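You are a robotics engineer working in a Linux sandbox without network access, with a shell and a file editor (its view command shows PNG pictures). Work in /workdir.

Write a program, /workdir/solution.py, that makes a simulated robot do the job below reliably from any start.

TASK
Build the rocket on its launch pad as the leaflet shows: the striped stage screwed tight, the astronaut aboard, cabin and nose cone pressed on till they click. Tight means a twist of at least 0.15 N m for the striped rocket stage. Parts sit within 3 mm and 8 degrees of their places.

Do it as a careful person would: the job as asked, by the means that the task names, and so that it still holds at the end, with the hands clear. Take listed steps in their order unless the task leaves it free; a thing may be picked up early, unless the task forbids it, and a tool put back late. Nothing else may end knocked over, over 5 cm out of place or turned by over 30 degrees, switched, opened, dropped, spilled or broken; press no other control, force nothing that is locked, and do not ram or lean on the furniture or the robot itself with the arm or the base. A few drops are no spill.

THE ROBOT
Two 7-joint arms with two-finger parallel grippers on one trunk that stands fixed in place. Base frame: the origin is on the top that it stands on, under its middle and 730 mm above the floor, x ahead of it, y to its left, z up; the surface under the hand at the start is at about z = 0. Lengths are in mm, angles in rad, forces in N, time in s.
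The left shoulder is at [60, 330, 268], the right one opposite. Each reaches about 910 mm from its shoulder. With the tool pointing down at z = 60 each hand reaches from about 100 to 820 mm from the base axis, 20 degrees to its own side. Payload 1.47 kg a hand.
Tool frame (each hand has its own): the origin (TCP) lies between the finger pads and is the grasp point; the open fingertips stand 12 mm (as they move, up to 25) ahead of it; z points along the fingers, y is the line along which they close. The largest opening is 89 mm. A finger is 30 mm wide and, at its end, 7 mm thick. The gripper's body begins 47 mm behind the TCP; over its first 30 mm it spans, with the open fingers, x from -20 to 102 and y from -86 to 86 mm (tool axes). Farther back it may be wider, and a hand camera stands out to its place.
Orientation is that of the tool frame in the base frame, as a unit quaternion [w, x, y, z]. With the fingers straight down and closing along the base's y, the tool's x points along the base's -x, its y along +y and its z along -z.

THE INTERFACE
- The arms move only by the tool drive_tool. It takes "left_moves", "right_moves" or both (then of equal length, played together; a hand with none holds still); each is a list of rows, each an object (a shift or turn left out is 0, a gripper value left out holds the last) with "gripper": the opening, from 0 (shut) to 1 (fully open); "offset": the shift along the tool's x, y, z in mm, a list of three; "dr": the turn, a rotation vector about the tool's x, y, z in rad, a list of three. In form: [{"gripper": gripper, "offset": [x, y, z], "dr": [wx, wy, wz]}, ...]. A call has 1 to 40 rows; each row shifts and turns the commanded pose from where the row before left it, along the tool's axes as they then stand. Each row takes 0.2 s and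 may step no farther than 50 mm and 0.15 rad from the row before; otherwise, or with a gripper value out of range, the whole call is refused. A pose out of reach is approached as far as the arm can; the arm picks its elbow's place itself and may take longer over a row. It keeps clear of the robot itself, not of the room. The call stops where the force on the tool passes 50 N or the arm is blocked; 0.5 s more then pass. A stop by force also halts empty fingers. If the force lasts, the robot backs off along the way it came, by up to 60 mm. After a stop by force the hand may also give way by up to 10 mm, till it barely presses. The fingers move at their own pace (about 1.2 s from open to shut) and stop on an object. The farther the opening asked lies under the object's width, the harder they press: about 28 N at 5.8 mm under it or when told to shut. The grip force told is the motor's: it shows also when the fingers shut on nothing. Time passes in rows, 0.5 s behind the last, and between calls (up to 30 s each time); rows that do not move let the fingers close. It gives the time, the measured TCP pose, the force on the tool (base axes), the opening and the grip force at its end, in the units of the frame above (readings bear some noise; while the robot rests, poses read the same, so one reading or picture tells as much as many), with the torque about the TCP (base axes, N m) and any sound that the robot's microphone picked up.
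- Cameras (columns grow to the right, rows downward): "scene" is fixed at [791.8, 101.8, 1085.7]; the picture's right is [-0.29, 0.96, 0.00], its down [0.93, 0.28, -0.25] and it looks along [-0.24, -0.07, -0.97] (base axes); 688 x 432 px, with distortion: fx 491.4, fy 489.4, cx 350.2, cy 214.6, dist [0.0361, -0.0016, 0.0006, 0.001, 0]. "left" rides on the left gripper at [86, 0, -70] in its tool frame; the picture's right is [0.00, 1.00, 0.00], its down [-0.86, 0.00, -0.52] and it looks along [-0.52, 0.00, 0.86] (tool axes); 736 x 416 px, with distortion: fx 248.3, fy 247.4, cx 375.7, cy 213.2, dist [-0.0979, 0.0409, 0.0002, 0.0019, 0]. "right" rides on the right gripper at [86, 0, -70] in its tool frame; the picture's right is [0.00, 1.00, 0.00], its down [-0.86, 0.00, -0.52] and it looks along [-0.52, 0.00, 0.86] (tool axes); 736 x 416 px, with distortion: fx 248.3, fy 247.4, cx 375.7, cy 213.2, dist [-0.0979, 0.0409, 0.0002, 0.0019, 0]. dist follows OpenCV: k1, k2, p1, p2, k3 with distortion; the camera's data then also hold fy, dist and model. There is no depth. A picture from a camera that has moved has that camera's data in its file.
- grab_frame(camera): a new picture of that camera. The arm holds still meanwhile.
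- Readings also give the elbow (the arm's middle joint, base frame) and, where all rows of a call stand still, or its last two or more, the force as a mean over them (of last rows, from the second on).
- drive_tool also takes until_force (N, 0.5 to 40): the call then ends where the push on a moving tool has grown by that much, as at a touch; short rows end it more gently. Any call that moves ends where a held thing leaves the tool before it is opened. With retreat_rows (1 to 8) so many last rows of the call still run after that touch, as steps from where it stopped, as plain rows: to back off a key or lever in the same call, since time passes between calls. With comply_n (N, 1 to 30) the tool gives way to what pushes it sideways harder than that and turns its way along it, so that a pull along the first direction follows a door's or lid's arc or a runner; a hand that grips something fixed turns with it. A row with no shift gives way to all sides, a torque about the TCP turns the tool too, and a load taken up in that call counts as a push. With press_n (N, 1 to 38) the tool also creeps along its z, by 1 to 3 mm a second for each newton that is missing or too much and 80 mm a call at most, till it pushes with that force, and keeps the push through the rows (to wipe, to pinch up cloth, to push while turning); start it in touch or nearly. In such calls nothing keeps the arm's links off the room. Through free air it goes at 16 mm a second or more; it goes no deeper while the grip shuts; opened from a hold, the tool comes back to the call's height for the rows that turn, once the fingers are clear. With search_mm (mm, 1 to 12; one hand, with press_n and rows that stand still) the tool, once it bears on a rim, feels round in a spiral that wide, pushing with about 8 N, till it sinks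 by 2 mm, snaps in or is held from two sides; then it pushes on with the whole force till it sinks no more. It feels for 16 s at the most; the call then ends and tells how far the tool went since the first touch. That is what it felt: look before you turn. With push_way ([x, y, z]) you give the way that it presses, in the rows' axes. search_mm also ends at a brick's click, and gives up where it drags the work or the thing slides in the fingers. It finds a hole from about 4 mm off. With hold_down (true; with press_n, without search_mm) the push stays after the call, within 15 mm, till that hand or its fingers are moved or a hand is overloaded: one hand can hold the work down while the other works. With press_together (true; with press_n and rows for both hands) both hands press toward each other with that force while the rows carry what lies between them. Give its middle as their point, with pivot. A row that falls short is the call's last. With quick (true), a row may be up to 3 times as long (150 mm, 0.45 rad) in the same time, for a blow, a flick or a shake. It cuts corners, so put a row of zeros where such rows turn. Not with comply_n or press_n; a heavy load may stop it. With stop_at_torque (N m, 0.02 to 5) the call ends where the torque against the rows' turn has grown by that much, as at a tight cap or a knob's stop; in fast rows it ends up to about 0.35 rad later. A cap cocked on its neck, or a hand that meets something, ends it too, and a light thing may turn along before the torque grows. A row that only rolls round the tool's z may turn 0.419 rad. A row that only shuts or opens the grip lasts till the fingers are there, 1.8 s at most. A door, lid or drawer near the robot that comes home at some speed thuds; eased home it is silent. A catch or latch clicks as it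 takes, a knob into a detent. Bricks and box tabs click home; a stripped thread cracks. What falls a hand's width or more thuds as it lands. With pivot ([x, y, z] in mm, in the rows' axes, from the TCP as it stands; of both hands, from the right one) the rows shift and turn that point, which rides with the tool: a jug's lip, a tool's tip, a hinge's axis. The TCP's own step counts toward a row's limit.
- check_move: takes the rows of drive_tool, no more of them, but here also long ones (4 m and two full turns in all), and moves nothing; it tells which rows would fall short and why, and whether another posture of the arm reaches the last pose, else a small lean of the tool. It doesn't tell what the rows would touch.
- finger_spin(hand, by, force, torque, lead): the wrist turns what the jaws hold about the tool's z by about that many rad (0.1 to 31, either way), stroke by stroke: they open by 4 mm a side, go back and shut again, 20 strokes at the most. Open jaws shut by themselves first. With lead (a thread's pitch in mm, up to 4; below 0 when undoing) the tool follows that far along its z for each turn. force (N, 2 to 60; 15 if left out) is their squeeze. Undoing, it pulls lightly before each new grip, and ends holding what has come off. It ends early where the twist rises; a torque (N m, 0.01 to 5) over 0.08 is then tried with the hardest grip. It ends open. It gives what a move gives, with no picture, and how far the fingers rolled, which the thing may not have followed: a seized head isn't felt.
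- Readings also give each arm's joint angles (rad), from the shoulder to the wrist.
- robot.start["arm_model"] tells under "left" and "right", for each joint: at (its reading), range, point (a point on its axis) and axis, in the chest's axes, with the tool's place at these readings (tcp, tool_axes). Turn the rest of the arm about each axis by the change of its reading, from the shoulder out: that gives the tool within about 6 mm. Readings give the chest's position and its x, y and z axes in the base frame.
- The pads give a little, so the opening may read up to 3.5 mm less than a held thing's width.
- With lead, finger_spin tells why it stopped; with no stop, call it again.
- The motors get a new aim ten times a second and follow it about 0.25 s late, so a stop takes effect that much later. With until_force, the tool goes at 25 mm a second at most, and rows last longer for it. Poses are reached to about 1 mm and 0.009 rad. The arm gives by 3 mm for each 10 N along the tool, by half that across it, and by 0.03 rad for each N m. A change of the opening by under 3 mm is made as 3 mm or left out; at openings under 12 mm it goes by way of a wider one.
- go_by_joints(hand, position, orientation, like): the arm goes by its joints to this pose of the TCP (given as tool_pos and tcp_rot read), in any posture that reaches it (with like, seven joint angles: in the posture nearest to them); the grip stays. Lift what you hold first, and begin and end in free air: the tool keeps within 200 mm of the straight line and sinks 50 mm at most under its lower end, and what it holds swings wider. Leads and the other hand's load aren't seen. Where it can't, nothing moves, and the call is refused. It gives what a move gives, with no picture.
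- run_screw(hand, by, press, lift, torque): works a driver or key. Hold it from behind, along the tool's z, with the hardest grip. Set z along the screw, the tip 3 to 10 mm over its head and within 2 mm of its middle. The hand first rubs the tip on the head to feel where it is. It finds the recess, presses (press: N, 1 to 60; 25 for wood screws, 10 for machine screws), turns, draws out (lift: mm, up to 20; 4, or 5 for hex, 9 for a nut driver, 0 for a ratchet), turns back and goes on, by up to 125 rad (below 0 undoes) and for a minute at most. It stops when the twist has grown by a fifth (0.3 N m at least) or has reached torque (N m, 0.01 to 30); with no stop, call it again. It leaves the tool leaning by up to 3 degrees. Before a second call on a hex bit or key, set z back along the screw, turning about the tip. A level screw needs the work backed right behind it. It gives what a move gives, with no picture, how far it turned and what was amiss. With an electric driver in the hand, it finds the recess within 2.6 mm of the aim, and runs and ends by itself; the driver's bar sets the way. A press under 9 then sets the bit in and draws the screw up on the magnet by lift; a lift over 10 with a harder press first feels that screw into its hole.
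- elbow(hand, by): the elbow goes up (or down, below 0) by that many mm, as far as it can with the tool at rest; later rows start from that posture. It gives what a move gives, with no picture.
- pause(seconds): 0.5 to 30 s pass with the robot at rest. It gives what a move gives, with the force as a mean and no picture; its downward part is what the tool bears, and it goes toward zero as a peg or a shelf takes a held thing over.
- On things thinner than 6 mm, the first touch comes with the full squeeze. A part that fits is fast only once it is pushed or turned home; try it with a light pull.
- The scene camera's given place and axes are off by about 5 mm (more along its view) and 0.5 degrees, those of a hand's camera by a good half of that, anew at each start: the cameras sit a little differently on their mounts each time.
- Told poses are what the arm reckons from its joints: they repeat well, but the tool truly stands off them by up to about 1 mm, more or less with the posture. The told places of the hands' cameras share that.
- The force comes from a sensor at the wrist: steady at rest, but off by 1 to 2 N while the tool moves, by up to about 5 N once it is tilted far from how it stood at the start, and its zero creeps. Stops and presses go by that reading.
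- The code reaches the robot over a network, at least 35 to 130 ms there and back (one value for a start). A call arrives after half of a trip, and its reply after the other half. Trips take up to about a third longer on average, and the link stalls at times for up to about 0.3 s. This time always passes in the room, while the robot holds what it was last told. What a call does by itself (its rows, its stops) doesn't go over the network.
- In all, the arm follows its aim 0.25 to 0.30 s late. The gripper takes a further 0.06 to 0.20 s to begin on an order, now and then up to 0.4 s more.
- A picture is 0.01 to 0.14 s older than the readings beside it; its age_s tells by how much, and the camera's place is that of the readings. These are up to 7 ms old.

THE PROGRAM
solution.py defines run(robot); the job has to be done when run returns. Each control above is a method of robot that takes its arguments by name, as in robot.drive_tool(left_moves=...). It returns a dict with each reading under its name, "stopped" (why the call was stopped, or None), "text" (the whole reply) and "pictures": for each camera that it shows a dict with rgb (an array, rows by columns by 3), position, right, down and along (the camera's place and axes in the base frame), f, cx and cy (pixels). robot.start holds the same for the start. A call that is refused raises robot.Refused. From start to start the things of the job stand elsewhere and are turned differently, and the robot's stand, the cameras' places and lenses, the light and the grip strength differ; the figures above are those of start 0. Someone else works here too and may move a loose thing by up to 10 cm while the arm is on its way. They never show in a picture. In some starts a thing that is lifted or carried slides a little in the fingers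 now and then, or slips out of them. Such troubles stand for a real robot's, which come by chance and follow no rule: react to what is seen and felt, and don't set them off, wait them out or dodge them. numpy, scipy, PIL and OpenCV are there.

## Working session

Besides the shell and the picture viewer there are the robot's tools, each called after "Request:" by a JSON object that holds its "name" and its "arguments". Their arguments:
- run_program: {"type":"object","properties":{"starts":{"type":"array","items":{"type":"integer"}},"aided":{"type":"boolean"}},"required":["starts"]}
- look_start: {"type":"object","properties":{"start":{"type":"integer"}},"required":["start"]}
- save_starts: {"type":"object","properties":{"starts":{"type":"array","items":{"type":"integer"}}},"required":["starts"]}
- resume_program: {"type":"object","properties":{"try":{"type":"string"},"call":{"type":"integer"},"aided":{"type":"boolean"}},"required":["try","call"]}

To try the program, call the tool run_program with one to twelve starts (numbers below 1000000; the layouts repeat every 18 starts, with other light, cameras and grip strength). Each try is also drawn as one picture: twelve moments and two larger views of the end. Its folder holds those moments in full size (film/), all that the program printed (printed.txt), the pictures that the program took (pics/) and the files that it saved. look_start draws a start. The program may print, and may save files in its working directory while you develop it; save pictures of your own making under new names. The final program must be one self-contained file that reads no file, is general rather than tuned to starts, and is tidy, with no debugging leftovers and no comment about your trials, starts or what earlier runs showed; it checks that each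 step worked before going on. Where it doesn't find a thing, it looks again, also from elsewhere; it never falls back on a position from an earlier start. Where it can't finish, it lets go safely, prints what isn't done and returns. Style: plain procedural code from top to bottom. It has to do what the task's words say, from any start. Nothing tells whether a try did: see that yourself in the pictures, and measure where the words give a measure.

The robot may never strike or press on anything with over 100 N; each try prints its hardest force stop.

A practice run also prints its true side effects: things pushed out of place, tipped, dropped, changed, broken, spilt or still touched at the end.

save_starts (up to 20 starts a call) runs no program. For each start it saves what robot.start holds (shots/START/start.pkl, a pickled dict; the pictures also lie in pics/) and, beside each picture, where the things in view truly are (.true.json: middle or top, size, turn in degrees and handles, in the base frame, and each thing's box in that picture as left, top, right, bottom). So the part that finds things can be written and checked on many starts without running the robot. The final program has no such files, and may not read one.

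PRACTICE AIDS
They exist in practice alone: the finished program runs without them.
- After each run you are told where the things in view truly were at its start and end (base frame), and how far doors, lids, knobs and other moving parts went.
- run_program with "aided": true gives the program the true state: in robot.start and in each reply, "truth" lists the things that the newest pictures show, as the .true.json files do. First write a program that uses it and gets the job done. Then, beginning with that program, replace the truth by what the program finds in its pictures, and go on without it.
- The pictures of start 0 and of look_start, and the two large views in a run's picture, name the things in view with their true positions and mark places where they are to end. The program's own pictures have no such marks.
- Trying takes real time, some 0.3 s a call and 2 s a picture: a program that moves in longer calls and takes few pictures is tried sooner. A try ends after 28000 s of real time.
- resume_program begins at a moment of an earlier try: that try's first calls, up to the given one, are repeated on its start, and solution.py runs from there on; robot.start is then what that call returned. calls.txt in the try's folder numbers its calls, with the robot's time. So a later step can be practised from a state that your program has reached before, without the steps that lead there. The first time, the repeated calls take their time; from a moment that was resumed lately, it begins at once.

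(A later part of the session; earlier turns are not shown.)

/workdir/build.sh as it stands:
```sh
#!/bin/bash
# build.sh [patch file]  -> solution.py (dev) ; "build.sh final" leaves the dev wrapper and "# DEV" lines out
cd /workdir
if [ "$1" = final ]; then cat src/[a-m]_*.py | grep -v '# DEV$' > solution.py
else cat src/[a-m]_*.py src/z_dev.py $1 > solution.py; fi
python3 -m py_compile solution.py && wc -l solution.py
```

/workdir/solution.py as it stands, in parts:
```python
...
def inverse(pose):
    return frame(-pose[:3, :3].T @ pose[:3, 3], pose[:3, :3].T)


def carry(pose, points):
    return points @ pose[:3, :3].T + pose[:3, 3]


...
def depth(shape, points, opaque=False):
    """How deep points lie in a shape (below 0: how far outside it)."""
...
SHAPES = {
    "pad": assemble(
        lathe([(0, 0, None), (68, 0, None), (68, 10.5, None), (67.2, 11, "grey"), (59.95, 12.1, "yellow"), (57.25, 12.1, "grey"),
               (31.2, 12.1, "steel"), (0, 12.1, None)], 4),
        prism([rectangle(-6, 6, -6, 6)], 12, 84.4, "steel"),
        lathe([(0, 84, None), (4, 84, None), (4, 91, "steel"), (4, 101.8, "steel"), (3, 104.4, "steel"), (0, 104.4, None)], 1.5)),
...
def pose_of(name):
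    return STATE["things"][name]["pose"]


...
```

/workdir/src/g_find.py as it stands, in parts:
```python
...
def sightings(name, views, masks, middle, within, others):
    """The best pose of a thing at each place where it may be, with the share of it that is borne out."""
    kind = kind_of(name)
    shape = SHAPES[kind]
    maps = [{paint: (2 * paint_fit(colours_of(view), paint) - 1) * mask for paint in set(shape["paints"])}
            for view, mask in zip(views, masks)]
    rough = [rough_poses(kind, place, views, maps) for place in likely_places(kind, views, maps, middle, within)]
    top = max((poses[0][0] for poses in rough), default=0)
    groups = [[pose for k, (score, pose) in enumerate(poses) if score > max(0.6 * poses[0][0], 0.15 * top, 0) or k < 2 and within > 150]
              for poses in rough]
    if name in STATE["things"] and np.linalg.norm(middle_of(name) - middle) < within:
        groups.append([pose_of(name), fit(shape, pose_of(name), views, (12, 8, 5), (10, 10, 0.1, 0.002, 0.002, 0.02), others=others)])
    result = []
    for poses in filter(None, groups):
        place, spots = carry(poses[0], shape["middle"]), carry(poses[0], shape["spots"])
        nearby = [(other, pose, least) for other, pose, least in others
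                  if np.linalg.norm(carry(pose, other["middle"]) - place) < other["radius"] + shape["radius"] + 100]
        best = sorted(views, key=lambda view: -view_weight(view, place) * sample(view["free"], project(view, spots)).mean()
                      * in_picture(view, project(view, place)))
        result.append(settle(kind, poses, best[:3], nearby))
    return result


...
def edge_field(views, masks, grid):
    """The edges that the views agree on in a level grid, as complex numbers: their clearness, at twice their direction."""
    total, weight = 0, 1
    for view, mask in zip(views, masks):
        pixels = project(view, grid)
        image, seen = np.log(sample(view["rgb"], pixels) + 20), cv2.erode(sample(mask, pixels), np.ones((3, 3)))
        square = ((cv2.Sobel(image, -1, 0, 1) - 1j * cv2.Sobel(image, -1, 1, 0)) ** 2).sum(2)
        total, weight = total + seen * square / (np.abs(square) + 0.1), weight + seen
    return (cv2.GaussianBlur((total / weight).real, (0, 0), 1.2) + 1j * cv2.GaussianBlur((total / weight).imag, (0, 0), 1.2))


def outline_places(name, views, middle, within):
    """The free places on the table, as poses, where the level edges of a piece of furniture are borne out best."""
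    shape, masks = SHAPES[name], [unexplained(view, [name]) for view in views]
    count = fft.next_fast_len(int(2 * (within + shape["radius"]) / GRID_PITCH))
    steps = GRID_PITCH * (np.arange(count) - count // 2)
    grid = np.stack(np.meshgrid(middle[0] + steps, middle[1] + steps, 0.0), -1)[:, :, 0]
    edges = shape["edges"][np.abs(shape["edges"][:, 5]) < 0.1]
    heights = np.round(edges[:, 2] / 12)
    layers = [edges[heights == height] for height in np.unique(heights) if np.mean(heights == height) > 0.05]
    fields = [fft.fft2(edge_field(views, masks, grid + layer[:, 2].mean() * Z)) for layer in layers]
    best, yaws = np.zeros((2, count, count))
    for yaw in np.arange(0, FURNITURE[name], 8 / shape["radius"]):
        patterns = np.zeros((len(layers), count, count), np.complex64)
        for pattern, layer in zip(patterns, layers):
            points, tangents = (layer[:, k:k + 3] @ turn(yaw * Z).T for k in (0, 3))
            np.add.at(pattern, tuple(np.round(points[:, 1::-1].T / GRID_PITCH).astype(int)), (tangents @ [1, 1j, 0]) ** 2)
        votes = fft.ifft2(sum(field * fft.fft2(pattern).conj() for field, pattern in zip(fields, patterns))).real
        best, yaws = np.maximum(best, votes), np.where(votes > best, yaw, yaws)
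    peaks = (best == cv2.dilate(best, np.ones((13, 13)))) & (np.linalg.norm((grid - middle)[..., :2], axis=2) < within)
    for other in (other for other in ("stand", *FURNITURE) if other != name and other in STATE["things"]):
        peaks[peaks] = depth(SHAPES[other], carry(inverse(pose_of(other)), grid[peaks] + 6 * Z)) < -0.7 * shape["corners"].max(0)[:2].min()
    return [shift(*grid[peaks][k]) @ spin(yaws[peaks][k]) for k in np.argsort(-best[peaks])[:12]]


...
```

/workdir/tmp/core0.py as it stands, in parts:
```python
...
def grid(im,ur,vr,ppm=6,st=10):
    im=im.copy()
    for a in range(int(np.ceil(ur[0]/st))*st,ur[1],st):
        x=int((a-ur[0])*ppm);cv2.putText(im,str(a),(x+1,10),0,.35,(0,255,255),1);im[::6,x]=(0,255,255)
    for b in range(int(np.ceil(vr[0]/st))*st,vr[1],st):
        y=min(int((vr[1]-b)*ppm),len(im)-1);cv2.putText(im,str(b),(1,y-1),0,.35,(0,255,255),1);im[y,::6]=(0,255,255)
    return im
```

```bash
cd /workdir; sed -n 1300,1720p solution.py
```

```text
LOOK_ALIKES = (("nozzle",), ("stage", "tail"), ("cabin", "ring"), ("nose",), ("astronaut",))

# Rounds of places that each hand looks at, on its own side of the table: x, y and the camera's heading.
LOOKOUTS = (((540, 20, 2.6), (330, 230, -1.57), (520, 340, 3.14)),
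            ((680, 160, 3.14), (470, 520, -2.4), (200, 150, -0.6), (470, 200, 1.9)))
WIDE = ((0.9, 330, 0.2), (-1.3, 330, 0.2))
ALL_ROUND = ((-1.7, 260, 0.1), (-0.9, 200, 0.35), (0, 215, -0.15), (0.9, 260, 0.4), (1.7, 215, 0.0))


def overview(lookouts):
    """Views of the whole table."""
    views = []
    for hand, side in zip(HANDS, (1, -1)):
        park(other_hand(hand))
        for x, y, yaw in lookouts:
            if visit(hand, [looking_at((x, side * y, 0), distance, side * yaw, 0.33) for distance in (450, 480)]) is not None:
                views.append(snap(hand))
    park("right")
    return views + [snap("scene")]


def find(names, views, middle, within, least=0.1):
    """Notes the places of the named things that the views show clearly enough. Gives their names."""
    found = {name: pose for name, (share, pose) in search(names, views, middle, within).items() if share > least}
    for name, pose in found.items():
        note(name, pose)
    return list(found)


def survey():
    """Finds the boards, the pad, the leaflet and the parts, and how the cameras sit on their mounts."""
    for hand in HANDS:
        drive(hand, shift(z=max(0, 350 - STATE["aim"][hand][2, 3])) @ STATE["aim"][hand])
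    note("stand", np.eye(4))
    views = []
    for lookouts, least in zip(LOOKOUTS, (0.27, 0.2)):
        views += overview(lookouts)
        sight_fingers(views)
        flat = [name for name in FLAT if find_furniture(name, views, least=least)]
        calibrate(flat, views, (8, 5, 3, 2, 1.5))
        if find_furniture("leaflet", views, least=least) and len(flat) == len(FLAT):
            break
    if "pad" not in flat:
        raise Trouble("the launch pad is not to be seen")
    for board in flat[:-1]:
        hand = nearest_hands(middle_of(board))[0]
        views += look_round(hand, middle_of(board), [(0, 380, 0.25)])
        park(hand)
    calibrate(flat, views, (3, 2, 1.5))
    gauge_table(views)
    if "fin board" in flat:
        for k, name in enumerate(FINS):
            note(name, pose_of("fin board") @ shift(-84.6, 50 * k - 65, 13))
    for names in LOOK_ALIKES:
        find(names, views, TABLE_MIDDLE, 680)
    study_pad()


def study_pad():
    """Measures the pad, and with it the cameras, from close by and all round."""
    for _ in range(3):
        middle, views = middle_of("pad"), []
        for hand in HANDS:
            park(other_hand(hand))
            views += look_round(hand, middle - 12 * Z, ALL_ROUND)
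        found = views and find_furniture("pad", views, middle, 140)
        if found and min(edge_share(SHAPES["pad"], pose_of("pad"), [view], solids(["pad"])) for view in views) > 0.15:
            calibrate(["pad"], views, (5, 3, 2, 2, 1.5, 1.5))
            return
        find_furniture("pad", overview(LOOKOUTS[0]))
    raise Trouble("the launch pad could not be measured")


def refit(name, views, reaches, slack):
    """Moves a thing onto its edges in the views, without spinning a round one. Gives the share of it that they bear out."""
    thing, others = STATE["things"][name], solids([name], middle_of(name), 150)
    before, pose = thing["pose"], fit(thing["shape"], thing["pose"], views, reaches, slack, others=others)
    if not LOOKS[thing["kind"]][1]:
        pose[:3, :3] = swing(before[:3, 2], pose[:3, 2]) @ before[:3, :3]
    note(name, pose)
    return judge(thing["shape"], thing["pose"], views, others)[1]


def measure(name, views):
    """Fits a loose part closely; one that stands or, as a fin, lies nearly level does so quite. Gives the share borne out."""
    share = refit(name, views, (3, 2, 1.5), (20, 20, 20, 0.5, 0.5, 0.5))
    pose = pose_of(name)
    axis, limit = (pose[:3, 1] * np.sign(pose[2, 1] + 1e-9), 0.15) if name in FINS else (pose[:3, 2], 0.05)
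    if angle_between(axis, Z) < limit:
        note(name, moved(pose, np.r_[0, 0, 0, turn_vector(swing(axis, Z))], middle_of(name)))
        share = refit(name, views, (2, 1.5), (5, 5, 5, 0.001, 0.001, 0.3))
    return share


def look_about(name, place):
    """Looks for a part round the place where it was, and first for its neighbours, which it may have knocked."""
    hand = nearest_hands(place)[0]
    park(other_hand(hand))
    views = look_round(hand, place, WIDE) + [snap("scene")]
    for other in itertools.chain(*LOOK_ALIKES):
        if other in STATE["things"] and other not in (name, *STATE["rocket"]) and np.linalg.norm(middle_of(other) - place) < 240:
            find([other], views, middle_of(other), 100, 0.35)
    find([name], views, place, 260)


def look_on_rocket(name):
    """Looks whether a part that fell has come down on its guide."""
    kind, hand, seats = kind_of(name), nearest_hands(middle_of("pad"))[0], seats_of(name)[:4 if name in FINS else 1]
    park(other_hand(hand))
    views = look_closely(hand, pose_of("pad")[:3, 3] + (seats[0][2, 3] + 20) * Z)
    if views and track_rocket(views):
        poses = [shift(z=height) @ seat for seat in seats_of(name)[:len(seats)] for height in range(0, SEATS[kind][2], 8)]
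        _, share, pose = settle(kind, poses, views, solids())
        if share > 0.25:
            note(name, pose)


def locate(name, attempt):
    """Finds a loose part, looking ever wider till close views bear it out. Gives the hand that looked and its views."""
    group = next((group for group in LOOK_ALIKES if name in group), (name,))
    kin = [other for other in group if other not in STATE["rocket"]]
    for hand in HANDS:
        set_gap(hand, FULL_GAP)
    last = middle_of(name) * [1, 1, 0] if name in STATE["things"] else None
    if last is not None and STATE["things"][name].pop("fallen", False):
        del STATE["things"][name]
        if np.linalg.norm(last - pose_of("pad")[:3, 3]) < 70 and SEATS[kind_of(name)][0] in ("pad", *STATE["rocket"]):
            look_on_rocket(name)
    for lookouts in (None, WIDE, *LOOKOUTS):
        if lookouts is WIDE and last is not None:
            look_about(name, last)
        elif lookouts in LOOKOUTS:
            find(kin, overview(lookouts), TABLE_MIDDLE, 680)
        for _ in range(2):
            if name not in STATE["things"]:
                break
            middle = middle_of(name)
            for hand in nearest_hands(middle)[::-1 if attempt % 3 == 2 else 1]:
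                park(other_hand(hand))
                views = look_closely(hand, middle)
                if len(views) == 2:
                    break
            found = search(kin, views, middle, 130) if views else {}
            for other, (share, pose) in found.items():
                if share > (0.2 if other == name else 0.45):
                    note(other, pose)
            if found.get(name, (0,))[0] <= 0.2:
                STATE["not there"].append((name, middle))
                del STATE["things"][name]
            elif np.linalg.norm(middle_of(name) - middle) < 30:
                measure(name, views)
                return hand, views
    raise Trouble(f"the {name} is not to be found")


def move_rocket(pose):
    change = pose @ inverse(pose_of("pad"))
    for name in ["pad", *STATE["rocket"]]:
        note(name, change @ pose_of(name))


def track_rocket(views, within=15, but=None):
    """Follows the pad with all that is on it, but for one part, within a distance of where it was.
    Tells whether the views bear it out."""
    shape, names = SHAPES["pad"], ["pad", *(name for name in STATE["rocket"] if name != but)]
    rest = dict(others=solids(names, middle_of("pad"), 150),
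                riders=[(STATE["things"][name]["shape"], inverse(pose_of("pad")) @ pose_of(name)) for name in names[1:]])
    steps = np.arange(-within, within + 0.1, 1.5 if within < 50 else 3)
    shifts = np.array([shift(x, y) for x, y in itertools.product(steps, steps)])
    spins = np.array([spin(angle) for angle in np.arange(-1, 1, 0.02) * (np.pi if within > 50 else 0.3)])
    pose, results = pose_of("pad"), []
    for changes, credit in ((None, 0.02), (shifts, 0.012), (spins, 0)):
        if changes is not None:
            pose = scan(shape, pose if changes is spins else pose_of("pad"), views, changes, **rest)
        pose = fit(shape, pose, views, (3, 2, 1.5), (3, 3, 0.3, 0.001, 0.001, 0.01), **rest)
        results.append((edge_share(shape, pose, views, **rest) + credit, pose))
    share, pose = max(results, key=lambda result: result[0])
    if share > 0.28:
        move_rocket(pose)
    return share > 0.28


def find_rocket():
    """Looks for a pad that is no longer where it was, with a free hand."""
    hand = next(hand for hand in nearest_hands(middle_of("pad")) if not STATE["held"][hand])
    park(other_hand(hand))
    for stations in (WIDE, ALL_ROUND):
        if track_rocket(look_round(hand, middle_of("pad"), stations), 150):
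            track_rocket(look_round(hand, middle_of("pad"), ((1.1, 280, 0.1), (-1.1, 280, 0.1))))
            park(hand)
            return
    raise Trouble("the launch pad is not to be seen")


# ------------------------------------------------------------------------------------ handling

# For each kind of part: its width between the pads; the point that it is put on by and how far the
# fingertips go past that point; and the height on its axis that it is turned over by.
GRIPS = {
    "nozzle": (41.5, (0, 0, 4), 2, 6),
    "tail": (48, (0, 0, 30), 11, 22),
    "fin": (4, (29, 0, 39), 11, None),
    "ring": (52, (0, 0, 5), 3, 11),
    "stage": (48, (0, 0, 36), 12, 30),
    "cabin": (48, (0, 0, 24), 11, 20),
    "astronaut": (16, (0, 0, 37), 6, 19),
    "nose": (55, (0, 0, 13), 8, 12),
}
APPROACH = 45
LYING = {"nose": 2.0, "nozzle": 1.97}  # how far the axis of a lying cone is from upright
FIN_SPAN = 45  # from the back of a fin's rib to its outer edge
HAND_OVER = 13  # how much higher a fin is taken from the other hand
FIN_STANCE = spin(-0.58, Y)  # a loose fin stands on its tip and the foot of its rib


def grasp_pose(kind, azimuth):
    """The tool's pose, in the part's frame, that a kind of part is put on with."""
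    width, point, bite, _ = GRIPS[kind]
    return pointing_down(point, azimuth) @ shift(z=bite - finger_reach(width))


def turns_of(kind):
    """The turns about its axis that leave a kind of part as it was."""
    return {"fin": np.zeros(1), "tail": np.arange(4) * np.pi / 2}.get(kind, np.arange(16) * np.pi / 8)


def open_grasps(hand, name, grasps, costs, width):
    """Yields those of some grasps that the hand can make, the easiest first: each one's index and
    cost, the fingers' opening and the posture that the approach starts from. One that failed costs more."""
    thing = STATE["things"][name]
    tools, body = thing["pose"] @ np.array(grasps), np.array([ball for ball in hand_balls(width) if ball[3] > 10])
    fair = np.array([k for k, tool in enumerate(tools) if tool[2, 2] < -0.35 and abs(tool[2, 1]) < 0.4
                     and (depth(thing["shape"], carry(grasps[k], body[:, :3])) + body[:, 3]).max() < 0], int)
    for tried in STATE["grasps tried"]:
        unlike = np.linalg.norm((tools - tried)[:, :3, 3], axis=1) / 15 + np.linalg.norm((tools - tried)[:, :3, :3], axis=(1, 2))
        costs = costs + 10 * np.exp(-unlike ** 2)
    for gap in (width + 16, width + 8)[:2 * bool(len(fair))]:
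        joints, effort = postures(hand, tools[fair] @ shift(z=finger_reach(width) - finger_reach(gap)), gap, spare=[name], least=0.3)
        effort += np.array(costs)[fair] + 6 * np.abs(tools[fair, 2, 1]) + 3 * (1 + tools[fair, 2, 2]) + 3 * (gap < width + 16)
        for k in np.argsort(effort)[:min(12, np.isfinite(effort).sum())]:
            way = straight_way(hand, joints[k], tools[fair[k]] @ shift(z=-APPROACH))
            if way is not None and clearance(hand, way, gap, spare=[name]) > 0.3:
                yield fair[k], effort[k], gap, way[-1]


def best_grasp(hand, name, grasps, costs, width, sequel):
    """The easiest of some grasps that the hand can get to, counting what sequel says it costs to
    go on from there. Gives the cost, the grasp, the part's width in it, the opening and the posture."""
    best = (np.inf,)
    for k, cost, gap, posture in open_grasps(hand, name, grasps, costs, width):
        if cost + 0.3 < best[0]:
            cost += sequel(k)
            if cost < best[0] and plan_travel(hand, pose_of(name) @ grasps[k] @ shift(z=-APPROACH), posture):
                best = cost, grasps[k], width, gap, posture
    return best


def plan_mounting(hand, name, seats):
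    """The best grasp for putting a part on one of its seats."""
    kind = kind_of(name)
    azimuths = np.array([0, np.pi]) if kind == "fin" else heading(pose_of(name)[2, :3]) + np.arange(24) * np.pi / 12
    grasps = [grasp_pose(kind, azimuth) for azimuth in azimuths]
    return best_grasp(hand, name, grasps, 2.5 * (azimuths > 0) * (kind == "fin"), GRIPS[kind][0],
                      lambda k: postures(hand, [seat @ grasps[k] for seat in seats], GRIPS[kind][0], spare=[name], least=0.3)[1].min())


def free_spots(name):
    """The three places on the boards that are farthest from other parts, for each board."""
    spots = []
    for board, places in (("hull board", itertools.product((-60, 0, 60), (-80, 0, 80))), ("fin board", ((55, -80), (55, 80)))):
        if board in STATE["things"]:
            points = carry(pose_of(board), np.array([(x, y, 12.0) for x, y in places]))
            room = np.min([-depth(thing["shape"], carry(inverse(thing["pose"]), points + 10 * Z))
                           for other, thing in STATE["things"].items() if other not in (name, board)], 0)
            spots += [points[k] for k in np.argsort(-room)[:3] if room[k] > 50]
    return spots


def side_grasp(kind, azimuth, lean):
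    """The tool's pose, in the part's frame, that takes a round part across its axis."""
    width, _, _, height = GRIPS[kind]
    return pointing_down(height * Z, azimuth, lean) @ shift(z=min(width / 3, 11) - finger_reach(width))


def plan_setting_down(hand, name, grasp):
    """Ways to set down a part that is held by a grasp, the best first: each one's cost and tool pose.
    It may lean as far as it rights itself from; else it is laid where a next grasp can stand it up."""
    shape, kind = SHAPES[kind_of(name)], kind_of(name)
    standing = FIN_STANCE @ grasp if name in FINS else grasp
    lean, side = angle_between(standing[:3, 2], -Z), np.sign(standing[2, 0] + 1e-9)
    steady = 0.1 if name in FINS else 0.65 * np.arctan2(shape["corners"][:, 0].max(), shape["middle"][2])
    spots = sorted(free_spots(name), key=lambda spot: np.linalg.norm(spot - shoulder_of(hand)))[:3]
    ways = [(np.inf, None)]
    for left, price in ((0, 0), (steady / 2, 1), (steady, 5), (LYING.get(kind, np.pi / 2), 14)):
        if price < ways[0][0] and abs(lean - left) < 1.2 and left < 2 * lean + 0.01 and spots:
            tools = np.array([pointing_down(spot, yaw, side * (lean - left)) for spot in spots for yaw in np.arange(8) * np.pi / 4])
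            tools[:, 2, 3] -= (carry(inverse(grasp), shape["corners"]) @ tools[0, 2, :3]).min()
            parts = tools @ inverse(grasp)
            costs = price + postures(hand, tools, GRIPS[kind][0] + 14, spare=[name], least=0.3)[1]
            costs += np.linalg.norm((parts[:, :3, 3] + 200 * parts[:, :3, 2] - TABLE_MIDDLE)[:, :2], axis=1) / 200
            if left > 1 and name not in FINS:
                again = [side_grasp(kind, heading(parts[0, 2, :3]) + azimuth, tilt) for azimuth, tilt in ((0, 1.1), (np.pi, -1.1))]
                efforts = [postures(hand, parts @ other, GRIPS[kind][0] + 16, spare=[name], least=0.3)[1] for other in again]
                costs += np.min(efforts, 0).clip(0, 10)
            ways = sorted(ways + list(zip(costs, tools)), key=lambda way: way[0])
    return ways


def plan_turning(hand, name):
    """The best grasp for setting a round part down elsewhere, upright if it can be."""
    up = pose_of(name)[2, :3]
    choices = [(heading(up) + azimuth, lean, lift) for azimuth in (np.arange(12) * np.pi / 6 if abs(up[2]) > 0.8 else (0, np.pi))
               for lean in np.arange(-2.6, 2.61, 0.2) for lift in (0, 4, 8)]
    grasps = [shift(*lift * up) @ side_grasp(name, azimuth, lean) for azimuth, lean, lift in choices]
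    return best_grasp(hand, name, grasps, [0.5 * lift + 4 * abs(lean) for _, lean, lift in choices], GRIPS[name][0],
                      lambda k: plan_setting_down(hand, name, grasps[k])[0][0])


def plan_edge_grasp(hand, name):
    """The best grasp for taking a fin that lies flat by its rib and its outer edge."""
    up, lifts = np.sign(pose_of(name)[2, 1]) * Y, np.arange(5.0)
    across = frame((FIN_SPAN / 2, 0, 25), np.array([-Z, np.cross(up, Z), -up]).T)
    grasps = [across @ shift(z=2.5 - lift - finger_reach(FIN_SPAN)) for lift in lifts]
    return best_grasp(hand, name, grasps, 2 * lifts, FIN_SPAN, lambda k: 0)


def fit_in_hand(name, view):
    """How a held part sits in the fingers: as it did, unless the view bears out a slide clearly better."""
    thing, tool = STATE["things"][name], view["tool"]
    shape, others = thing["shape"], solids([name], tool[:3, 3], 150)
    ahead, roll = (0.12, 0.004) if name in FINS else (1, 0.1)
    poses = [fit(shape, tool @ thing["in hand"], [view], (3, 2, 1.5), (ahead, 0.2, 0.15, 0.004, 0.003, roll), tool[:3, :3], others)]
    for slide, swivel in itertools.product((0, 3, 6, 10, -3), (0, 0.12, -0.12)):
        pose = tool @ shift(z=slide) @ spin(swivel, Y) @ thing["in hand"]
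        poses.append(fit(shape, pose, [view], (5, 3, 2, 1.5), (ahead, 0.3, 4, 0.01, 0.1, roll), tool[:3, :3], others))
    evidence = [(edge_support(shape, pose, [view], others) - 0.2).sum() for pose in poses]
    evidence[0] += 0.15 * abs(evidence[0]) + 5
    best = poses[np.argmax(evidence)]
    pixels = np.abs(project(view, carry(best, shape["corners"])) - project(view, carry(poses[0], shape["corners"]))).max()
    return inverse(tool) @ (poses[0] if name in FINS and pixels < 4.5 else best)


def look_in_hand(hand):
    """Measures how the part sits in the fingers. Gives the view."""
    view, name = snap(hand), STATE["held"][hand]
    thing = STATE["things"][name]
    thing["in hand"] = fit_in_hand(name, view)
    note(name, view["tool"] @ thing["in hand"])
    return view


def pick_up(hand, name, views, grasp, width, gap, posture):
    """Takes a part by a planned grasp, after a last look, and lifts it. For the edges of a flat fin
    the fingertips go down to what it lies on. If the other hand holds the part, that lets go."""
    thing = STATE["things"][name]
    STATE["grasps tried"].append(thing["pose"] @ grasp)
    set_gap(hand, gap)
    if not travel(hand, thing["pose"] @ grasp @ shift(z=-APPROACH), posture):
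        raise Trouble(f"the {hand} hand did not get to the {name}")
    view = snap(hand)
    measure(name, views + [view])
    share = judge(thing["shape"], thing["pose"], [view], solids([name], middle_of(name), 150))[1]
    if share < 0.11:
        raise Trouble(f"the {name} is no longer where it was")
    tare(hand)
    drive(hand, thing["pose"] @ grasp @ shift(z=-30), 20)
    drive(hand, thing["pose"] @ grasp, 4, until_force=6)
    if np.linalg.norm((told_pose(hand) - thing["pose"] @ grasp)[:3, 3]) > 3:
        raise Trouble(f"the fingers met something beside the {name}")
    if width == FIN_SPAN:
        drive(hand, STATE["aim"][hand] @ shift(z=7), 1.3, until_force=3)
        bear_down(hand, 0, 1)
        grasp = inverse(thing["pose"]) @ told_pose(hand)
    gap = set_gap(hand, 0)
    if not max(width - 3.6, 1.5) < gap < width + 3:
        raise Trouble(f"the fingers missed the {name}")
    if STATE["held"][other_hand(hand)]:
        back_off(other_hand(hand))
    STATE["held"][hand], thing["in hand"], thing["width"] = name, inverse(grasp), gap
    drive(hand, shift(z=35) @ STATE["aim"][hand], 12)
    look_in_hand(hand)


def back_off(hand):
    """Opens the fingers and draws them back."""
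    STATE["held"][hand] = None
    set_gap(hand, max(finger_gap(hand) + 14, 20))
    drive(hand, STATE["aim"][hand] @ shift(z=-APPROACH), 15)


def set_down(hand):
    """Sets the held part down on a free place of a board."""
    name = STATE["held"][hand]
    thing = STATE["things"][name]
    for _ in range(3):
        grasp = inverse(thing["in hand"])
        goals = [tool for cost, tool in plan_setting_down(hand, name, grasp)[:8] if np.isfinite(cost)]
        goal = next((tool for tool in goals if visit(hand, [shift(z=25) @ tool], 2) is not None), None)
        if goal is None:
            raise Trouble(f"no free place for the {name}")
        look_in_hand(hand)
        if angle_between(thing["in hand"][:3, 2], grasp[2, :3]) < 0.06:
            break
    tare(hand)
    drive(hand, shift(z=-8) @ goal, 2.5, until_force=3)
    bear_down(hand, 0, 1)
    back_off(hand)
    axis = thing["pose"][:3, 2]
    if axis[2] > 0.7 and name not in FINS:
        thing["pose"] = frame(thing["pose"][:3, 3] * [1, 1, 0] + 12 * Z, swing(axis, Z) @ thing["pose"][:3, :3])


def choose_hand(hand, planner, easy):
    """Plans a grasp with a hand and, unless that is easy, with the other one too. Gives the better hand, its cost and its plan."""
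    costs = []
    for hand in (hand, other_hand(hand), hand):
        park(other_hand(hand))
        cost, *plan = planner(hand)
        if cost < easy or costs and cost <= costs[-1]:
            break
```

```bash
cd /workdir; sed -n 1720,2120p solution.py
```

```text
            break
        costs.append(cost)
    return hand, cost, plan


def plan_slides(name):
    """The shifts by which a part can slide freely, those that end with the most room for a hand first."""
    thing, middle = STATE["things"][name], middle_of(name)
    spots = carry(thing["pose"], thing["shape"]["spots"][:150]) + 2 * Z
    slides = np.array([[distance * level(angle) for distance in range(15, 136, 15)] for angle in np.arange(16) * np.pi / 8])
    room, head_room = 25, 120
    for key, other in STATE["things"].items():
        if key != name:
            back, raised = inverse(other["pose"]), 14 * Z * (key in FLAT and spots[:, 2].min() > 10)
            room = np.minimum(room, -depth(other["shape"], carry(back, spots + raised + slides[:, :, None])).max(2))
            head_room = np.minimum(head_room, -depth(other["shape"], carry(back, middle * [1, 1, 0] + 130 * Z + slides)))
    worth = room + head_room - (np.linalg.norm(slides, axis=2) + np.linalg.norm(middle + slides - TABLE_MIDDLE, axis=2)) / 12
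    for place in thing.setdefault("slid from", []) + [middle]:
        worth -= 60 * np.exp(-((middle + slides - place) ** 2).sum(2) / 35 ** 2)
    worth -= 30 * np.cumsum(room < 1.5, axis=1)
    return [slides[way, worth[way].argmax()] for way in np.argsort(-worth.max(1))]


def drag_clear(name):
    """Slides a part that can't be taken toward more room, with shut fingertips on top of it."""
    thing = STATE["things"][name]
    spots = carry(thing["pose"], thing["shape"]["spots"])
    close = spots[np.linalg.norm((spots - spots.mean(0))[:, :2], axis=1) < 14]
    top = np.r_[spots.mean(0)[:2], close[:, 2].max() if len(close) else spots[:, 2].max()]
    tools = np.array([pointing_down(top, yaw, pitch) @ shift(z=-finger_reach(0))
                      for pitch in (0, 0.4, -0.4) for yaw in np.arange(12) * np.pi / 6])
    for slide, hand in itertools.product(plan_slides(name)[:5], nearest_hands(top)):
        park(other_hand(hand))
        set_gap(hand, 0)
        costs = sum(postures(hand, shift(*share * slide + 6 * Z) @ tools, spare=[name], least=0.3)[1]
                    for share in np.linspace(0, 1, 5))
        k = visit(hand, shift(z=APPROACH) @ tools, 2, costs / 2 + 5 * (1 + tools[:, 2, 2]))
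        if k is not None:
            thing["slid from"].append(middle_of(name))
            tare(hand)
            if drive(hand, shift(z=-12) @ tools[k], 4, until_force=3)["stopped"]:
                bear_down(hand, 5, 2)
                drive(hand, shift(*slide) @ STATE["aim"][hand], 2.5, until_force=10)
            note(name, shift(*(told_pose(hand) - tools[k])[:2, 3]) @ thing["pose"])
            drive(hand, shift(z=APPROACH) @ STATE["aim"][hand], 12)
            return
    raise Trouble(f"no way to get at the {name}")


def rearrange(hand, name, views):
    """Moves a part that is badly placed for taking to a free place, upright if it can."""
    hand, cost, plan = choose_hand(hand, lambda hand: plan_turning(hand, name), 20)
    if np.isfinite(cost):
        pick_up(hand, name, views, *plan)
        set_down(hand)
    else:
        drag_clear(name)


def hand_over(giver, name):
    """Holds a fin upright for the other hand, which takes it by its faces. Gives that hand."""
    taker, side, grasp = other_hand(giver), (1 if giver == "left" else -1), inverse(STATE["things"][name]["in hand"])
    grasps = [shift(z=HAND_OVER) @ grasp_pose("fin", azimuth) for azimuth in (0, np.pi)]
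    poses = np.array([shift(x, side * y, 190) @ spin(-side * angle - heading(grasp[:3, 2]))
                      for x in (440, 520) for y in (-120, 0, 120) for angle in (0.8, 1.2, 1.6)])
    if visit(giver, poses @ grasp, prices=np.min([postures(taker, poses @ other, least=-np.inf)[1] for other in grasps], 0)) is None:
        raise Trouble(f"the {giver} hand can't hold out the {name}")
    views = look_closely(taker, middle_of(name))
    if not views or not find([name], views, middle_of(name), 30):
        raise Trouble(f"the {name} is not seen in the {giver} hand")
    cost, *plan = best_grasp(taker, name, grasps, (0, 2.5), GRIPS["fin"][0], lambda k: 0)
    if np.isinf(cost):
        raise Trouble(f"the {taker} hand can't take over the {name}")
    pick_up(taker, name, views, *plan)
    park(giver)
    return taker


# ------------------------------------------------------------------------------------ building

# For each kind of part: the part that guides it, its seat in that part's frame, and how far over the
# seat it enters, is held from all sides, and is in.
SEATS = {
    "nozzle": ("pad", shift(z=12), 92, 62, 27),
    "tail": ("pad", shift(z=36), 68, 42, 2.5),
    "fin": ("tail", shift(13.45, 0, -17), 39, 33, 2.5),
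    "ring": ("pad", shift(z=80), 24, 0, 2.5),
    "stage": ("pad", shift(z=90), 14, 0, 8.5),
    "cabin": ("stage", shift(z=50), 7, 0, 3.5),
    "astronaut": ("cabin", shift(z=12), 28, 0, 3.3),
    "nose": ("cabin", shift(z=32.7), 26, 0, 3.8),
}
NOZZLE_DROP = 25
OFFSETS = np.array(list(itertools.product(np.arange(-3, 3.1, 0.2), repeat=2)))
TIGHT = 0.21
THREAD_PITCH = 1.25
WRIST_SWING = 2.6


def seats_of(name):
    """The poses in which a part would be in its place."""
    base, seat, *_ = SEATS[kind_of(name)]
    seats = [pose_of(base) @ spin(angle) @ seat for angle in turns_of("tail" if name in FINS else name)]
    return [seat for seat in seats if name not in FINS
            or all(np.linalg.norm((seat - pose_of(other))[:3, 3]) > 8 for other in FINS if other in STATE["rocket"])]


def nearest_seat(name):
    return min(seats_of(name), key=lambda seat: np.linalg.norm((seat - pose_of(name))[:3]))


def height_over(seat, name, view):
    """How high a view shows a part over its seat; infinite if it does not show it there at all."""
    shape, others = SHAPES[kind_of(name)], solids([name], seat[:3, 3], 150)
    poses = [seat, scan(shape, seat, [view], np.array([shift(z=height) for height in np.arange(0, 16, 0.5)]), others)]
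    poses = [fit(shape, pose, [view], (2.5, 1.5), (0.5, 0.5, 1.5, 0.01, 0.01, 0.02), others=others) for pose in poses]
    shares = [edge_share(shape, pose, [view], others) for pose in poses]
    return ((poses[1] if shares[1] > shares[0] + 0.02 else poses[0]) - seat)[2, 3] if max(shares) > 0.2 else np.inf


def sight_on_rocket(name, hand):
    """Looks where the rocket is and how high over its seat a part stands. Gives that height."""
    view = snap(hand)
    if not track_rocket([view], but=name):
        return np.inf
    height = height_over(nearest_seat(name), name, view)
    note(name, shift(z=min(height, 20)) @ nearest_seat(name))
    return height


def take_as_seated(name):
    """Counts a part to the rocket if it was seen in its place. Tells whether it was."""
    pose, seat = pose_of(name), nearest_seat(name)
    miss = (pose - seat)[:3, 3]
    proud = {"stage": 8.5, "cabin": 3.5, "nose": 3.8}.get(name, 2.2)
    seated = np.linalg.norm(miss[:2]) < 2.5 and -2.5 < miss[2] < proud and angle_between(pose[:3, 2], Z) < 0.12
    if seated:
        note(name, shift(z=miss[2] * (name == "stage")) @ seat)
        STATE["rocket"].append(name)
    return seated


def bring(hand, name):
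    """Carries the held part over its seat and measures both there. Gives the tool's pose at the seat."""
    thing = STATE["things"][name]
    base, _, entry, *_ = SEATS[thing["kind"]]
    for _ in range(4):
        k = visit(hand, [shift(z=entry + 14) @ seat @ inverse(thing["in hand"]) for seat in seats_of(name)], 3)
        if k is None:
            raise Trouble(f"the {hand} hand can't bring the {name} to the rocket")
        view = look_in_hand(hand)
        if not track_rocket([view]):
            find_rocket()
            continue
        others = solids([base], middle_of(base), 150)
        guide = fit(SHAPES[base], pose_of(base), [view], (2.5, 1.5), (1, 1, 0.1, 0.001, 0.001, 0.01), others=others)
        goal = guide @ inverse(pose_of(base)) @ seats_of(name)[k] @ inverse(thing["in hand"])
        if np.linalg.norm((shift(z=entry + 14) @ goal - STATE["aim"][hand])[:3, 3]) < 6:
            return goal
    raise Trouble(f"the {name} did not come to rest over its place")


def likeliest_offset(misses, doubt):
    """Where to try next, beside the goal: near it, but away from the offsets that missed."""
    chance = (1 + (OFFSETS ** 2).sum(1) / doubt ** 2) ** -2
    for miss in misses:
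        chance *= 1 - 0.85 * np.exp(-((OFFSETS - miss) ** 2).sum(1) / 0.3)
    return OFFSETS[chance.argmax()]


def lower(hand, height, pace, force):
    """Moves the tool down to a height, or till it touches with a force. Tells whether it touched."""
    return bool(drive(hand, shift(z=height - STATE["aim"][hand][2, 3]) @ STATE["aim"][hand], pace, until_force=force)["stopped"])


def insert(hand, name, goal, doubt):
    """Lowers the held part to its seat. Where it lands on a rim, it lifts it and tries beside that
    point. Tells whether the part is in."""
    _, _, entry, guided, inside = SEATS[kind_of(name)]
    end = goal[2, 3] + (NOZZLE_DROP if name == "nozzle" else -2)
    drive(hand, shift(z=entry + 5) @ goal, 6)
    tare(hand)
    lowest, misses, force = np.inf, [], 4
    while len(misses) < 5 * doubt:
        if not lower(hand, max(end, STATE["aim"][hand][2, 3] - 8), 1.3, force):
            lower(hand, end, 2.2, 4)
        *aside, left = (told_pose(hand) - goal)[:3, 3]
        if left < inside:
            return True
        if left < lowest - 1.5:
            lowest, misses, force = left, [], 8
        elif left < guided:
            break
        else:
            misses.append(aside)
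            twist = (0, 0.04, -0.04, 0, 0.08, -0.08)[len(misses) % 6] * (name == "tail")
            drive(hand, shift(*likeliest_offset(misses, doubt), left + 3) @ goal @ spin(twist), 6)
            force = 4
    drive(hand, shift(z=goal[2, 3] + entry + 14 - STATE["aim"][hand][2, 3]) @ STATE["aim"][hand], 3)
    return False


def fetch(name, attempt):
    """Takes a part in the grasp that it is put on with, after standing it up where that is needed.
    Gives the hand, or None if the part is in its place already."""
    seats = [shift(z=NOZZLE_DROP * (name == "nozzle")) @ seat for seat in seats_of(name)]
    for _ in range(5):
        (hand, views), cost = locate(name, attempt), np.inf
        if take_as_seated(name):
            return None
        if pose_of(name)[2, 2] > 0.4:
            hand, cost, plan = choose_hand(hand, lambda hand: plan_mounting(hand, name, seats), 7)
        if np.isfinite(cost) and (name in FINS or cost < 25 or cost < plan_turning(hand, name)[0] + 12):
            pick_up(hand, name, views, *plan)
            return hand
        if name not in FINS:
            rearrange(nearest_hands(middle_of(name))[0], name, views)
            continue
        hand, cost, plan = choose_hand(hand, lambda hand: plan_edge_grasp(hand, name), 20)
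        if np.isfinite(cost):
            pick_up(hand, name, views, *plan)
            return hand_over(hand, name)
        drag_clear(name)
    raise Trouble(f"the {name} did not come to stand")


def put_on(name, attempt):
    """Fetches a part and puts it on the rocket."""
    hand = fetch(name, attempt)
    if hand is None:
        return
    STATE["clicks"] = 0
    if not any(insert(hand, name, bring(hand, name), doubt) for doubt in (1.0, 1.3, 1.8, 3.0)):
        raise Trouble(f"the {name} does not go in")
    if felt(hand)[2] > 1.5:
        bear_down(hand, 0, 1)
    back_off(hand)
    if sight_on_rocket(name, hand) > 10 or not take_as_seated(name):
        raise Trouble(f"the {name} is not seen in its place")


def come_over(name, attempt, tool, gap):
    """Takes a hand to where it will grip or press a part of the rocket, given as the tool's pose
    on that part. Gives the hand and that pose, as a last look has it."""
    hand = nearest_hands(middle_of(name))[attempt % 3 == 2]
    park(other_hand(hand))
    for _ in range(3):
        tools = [spin(angle) @ tool for angle in turns_of(name)]
        k = visit(hand, [shift(z=APPROACH) @ pose_of(name) @ choice for choice in tools], 5)
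        if k is None:
            break
        if track_rocket([snap(hand)]):
            set_gap(hand, gap)
            return hand, pose_of(name) @ tools[k]
        find_rocket()
    raise Trouble(f"the {hand} hand can't get at the {name}")


def wrist_roll(hand):
    """How far the wrist has rolled about the tool's z."""
    return joint_angles(hand)[6] * roll_sense(hand)


def screw_on(hand, angle, **options):
    """Turns the tool to the right, following the thread. Tells whether it was stopped."""
    goal = STATE["aim"][hand] @ spin(angle) @ shift(z=THREAD_PITCH * angle / (2 * np.pi))
    return bool(drive(hand, goal, twist=0.1, **options)["stopped"])


def run_down(hand):
    """Turns the gripped stage till it resists or the wrist's swing is used up. Tells whether it resists."""
    for angle in [(WRIST_SWING - wrist_roll(hand)) / 4] * 4:
        bear_down(hand, 14, 2)
        stopped = angle > 0 and screw_on(hand, angle, stop_at_torque=0.09)
        if stopped:
            return True
    return False


def tighten(hand):
    """Turns the gripped stage in small steps while it resists. Gives the torque that it came to."""
    bear_down(hand, 20)
    torques = [0.0] * 4
    while len(torques) < 30 and wrist_roll(hand) < WRIST_SWING + 0.3:
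        screw_on(hand, 0.025)
        torques.append(felt(hand)[5])
        if np.median(torques[-5:]) >= TIGHT or len(torques) > 12 and np.median(torques[-7:]) < 0.06:
            break
    return np.median(torques[-5:])


def screw_tight(name, attempt):
    """Turns the stage down the stud, stroke by stroke, till it resists with the torque TIGHT."""
    hand, goal = come_over(name, attempt, grasp_pose(name, 0), 64)
    drive(hand, goal, 10, until_force=6)
    twist = 0.0
    for _ in range(8):
        for _ in range(2):
            drive(hand, STATE["aim"][hand] @ spin(max(-WRIST_SWING - wrist_roll(hand), -3)), twist=0.4)
        if sight_on_rocket(name, hand) > 10:
            raise Trouble("the stage is not seen on its stud")
        STATE["aim"][hand] = tool = told_pose(hand)
        drive(hand, frame((pose_of(name) @ grasp_pose(name, 0))[:3, 3], swing(tool[:3, 2], -Z) @ tool[:3, :3]), 3)
        tare(hand)
        if abs(set_gap(hand, 0) - GRIPS[name][0]) > 3:
            raise Trouble("the fingers missed the stage")
        if twist > 0.1 or run_down(hand):
            twist = tighten(hand)
        bear_down(hand, 0, 1)
        set_gap(hand, 64)
        if twist >= TIGHT:
            break
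    drive(hand, shift(z=APPROACH) @ STATE["aim"][hand], 15)
    if sight_on_rocket(name, hand) > 2.5 or twist < TIGHT:
        raise Trouble("the stage is not tight on its seat")
    note(name, nearest_seat(name))


def press_home(name, attempt):
    """Presses on the cabin's floor or the nose's tip with shut fingertips till it clicks."""
    if STATE["clicks"]:
        return
    top, aside = {"cabin": (16.7, 0), "nose": (69.4, 3.5)}[name]
    hand, goal = come_over(name, attempt, pointing_down(top * Z, 0) @ shift(0, aside, -finger_reach(0)), 0)
    drive(hand, shift(z=28 if name == "cabin" else 10) @ goal, 10)
    tare(hand)
    drive(hand, shift(z=-5) @ goal, 2.2, until_force=4)
    if abs((told_pose(hand) - goal)[2, 3] - 1) > 3.5:
        raise Trouble(f"the fingers did not land on the {name}")
    for force in (9, 15, 21, 27, 33, 38, 42):
        if not STATE["clicks"]:
            bear_down(hand, force, 2)
    bear_down(hand, 0, 1)
    drive(hand, shift(z=APPROACH) @ STATE["aim"][hand], 10)
    if not STATE["clicks"]:
        raise Trouble(f"the {name} did not click")


def make_room(name, attempt):
    """Moves loose parts that lie on or against the launch pad to a board."""
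    for part in itertools.chain(*LOOK_ALIKES):
        if part in STATE["things"] and np.linalg.norm((middle_of(part) - middle_of(name))[:2]) < 62 + SHAPES[part]["radius"]:
            hand, views = locate(part, attempt)
            rearrange(hand, part, views)


# ------------------------------------------------------------------------------------- the job

STEPS = [(make_room, "pad"), (put_on, "nozzle"), (put_on, "tail"), *[(put_on, fin) for fin in FINS], (put_on, "ring"),
         (put_on, "stage"), (screw_tight, "stage"), (put_on, "cabin"), (press_home, "cabin"), (put_on, "astronaut"),
         (put_on, "nose"), (press_home, "nose")]


def lay_down(hand):
    """Lowers the held part straight down till it touches."""
    tare(hand)
    lower(hand, 0, 4, 3)


def free_hands():
    """Brings both hands clear and empty after a step that failed."""
    for hand in HANDS:
        for way in (set_down, lay_down):
            try:
                if STATE["held"][hand]:
                    drive(hand, shift(z=50 * (way is set_down)) @ STATE["aim"][hand], 10)
                    way(hand)
            except (Trouble, STATE["robot"].Refused) as trouble:
                print(trouble)
        if STATE["aim"][hand][2, 3] < 280 or STATE["held"][hand]:
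            back_off(hand)


def do_step(step, name):
    """Tries a step till it works, five times at the most. Tells whether it did."""
    for attempt in range(5):
        try:
            step(name, attempt)
            return True
        except (Trouble, STATE["robot"].Refused) as trouble:
            print(f"{step.__name__} {name}: {trouble}")
            free_hands()
    return False


def run(robot):
    begin(robot)
    homes = {hand: shift(z=max(0, 350 - pose[2, 3])) @ pose for hand, pose in STATE["aim"].items()}
    done = 0
    try:
        survey()
        while done < len(STEPS) and do_step(*STEPS[done]):
            done += 1
        for hand in HANDS:
            visit(hand, [homes[hand]])
    except (Trouble, robot.Refused) as trouble:
        print(trouble)
    print("Not done:", ", ".join(f"{step.__name__} {name}" for step, name in STEPS[done:]) or "nothing")
```

```bash
cd /workdir; python3 - <<'E'
import re,glob
def sub(f,a,b):
    s=open(f).read(); assert s.count(a)==1,(f,a,s.count(a)); open(f,'w').write(s.replace(a,b))
sub('src/g_find.py','''    groups = [[pose for k, (score, pose) in enumerate(poses) if score > max(0.6 * poses[0][0], 0.15 * top, 0) or k < 2 and within > 150]
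              for poses in rough]''','''    groups = [[pose for k, (score, pose) in enumerate(poses)
               if score > max(0.6 * poses[0][0], 0.15 * top, 0) or k < 2 and within > 150] for poses in rough]''')
sub('src/g_find.py','''        peaks[peaks] = depth(SHAPES[other], carry(inverse(pose_of(other)), grid[peaks] + 6 * Z)) < -0.7 * shape["corners"].max(0)[:2].min()''','''        room = -depth(SHAPES[other], carry(inverse(pose_of(other)), grid[peaks] + 6 * Z))
        peaks[peaks] = room > 0.7 * shape["corners"].max(0)[:2].min()''')
sub('src/g_find.py','''    return (cv2.GaussianBlur((total / weight).real, (0, 0), 1.2) + 1j * cv2.GaussianBlur((total / weight).imag, (0, 0), 1.2))''','''    return cv2.GaussianBlur((total / weight).real, (0, 0), 1.2) + 1j * cv2.GaussianBlur((total / weight).imag, (0, 0), 1.2)''')
for f in sorted(glob.glob('src/[a-m]_*.py')):
    s=open(f).read().strip('\n')+'\n'
    open(f,'w').write(s if 'a_head' in f else '\n\n'+s)
E
sed -n 71,73p src/h_locate.py; bash build.sh final; python3 tmp/lint.py; python3 - <<'E'
import re
s=open('/workdir/solution.py').read()
print('triple blanks',[s[:m.start()].count('\n') for m in re.finditer(r'\n\n\n\n',s)])
print([ (i+1,len(l)) for i,l in enumerate(s.split('\n')) if len(l)>135])
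E
cp solution.py old/final_041.py; rm -r old/src_0100; cp -r src old/src_0100
```

```text
        print('   pad shares', np.round([edge_share(SHAPES["pad"], pose_of("pad"), [view], solids(["pad"])) for view in views], 2))  # DEV
        if found and min(edge_share(SHAPES["pad"], pose_of("pad"), [view], solids(["pad"])) for view in views) > 0.15:
            calibrate(["pad"], views, (5, 3, 2, 2, 1.5, 1.5))
2119 solution.py
unused ['run'] dups set()
undefined outline_places {'fft'}
longest 135
triple blanks []
[]
```

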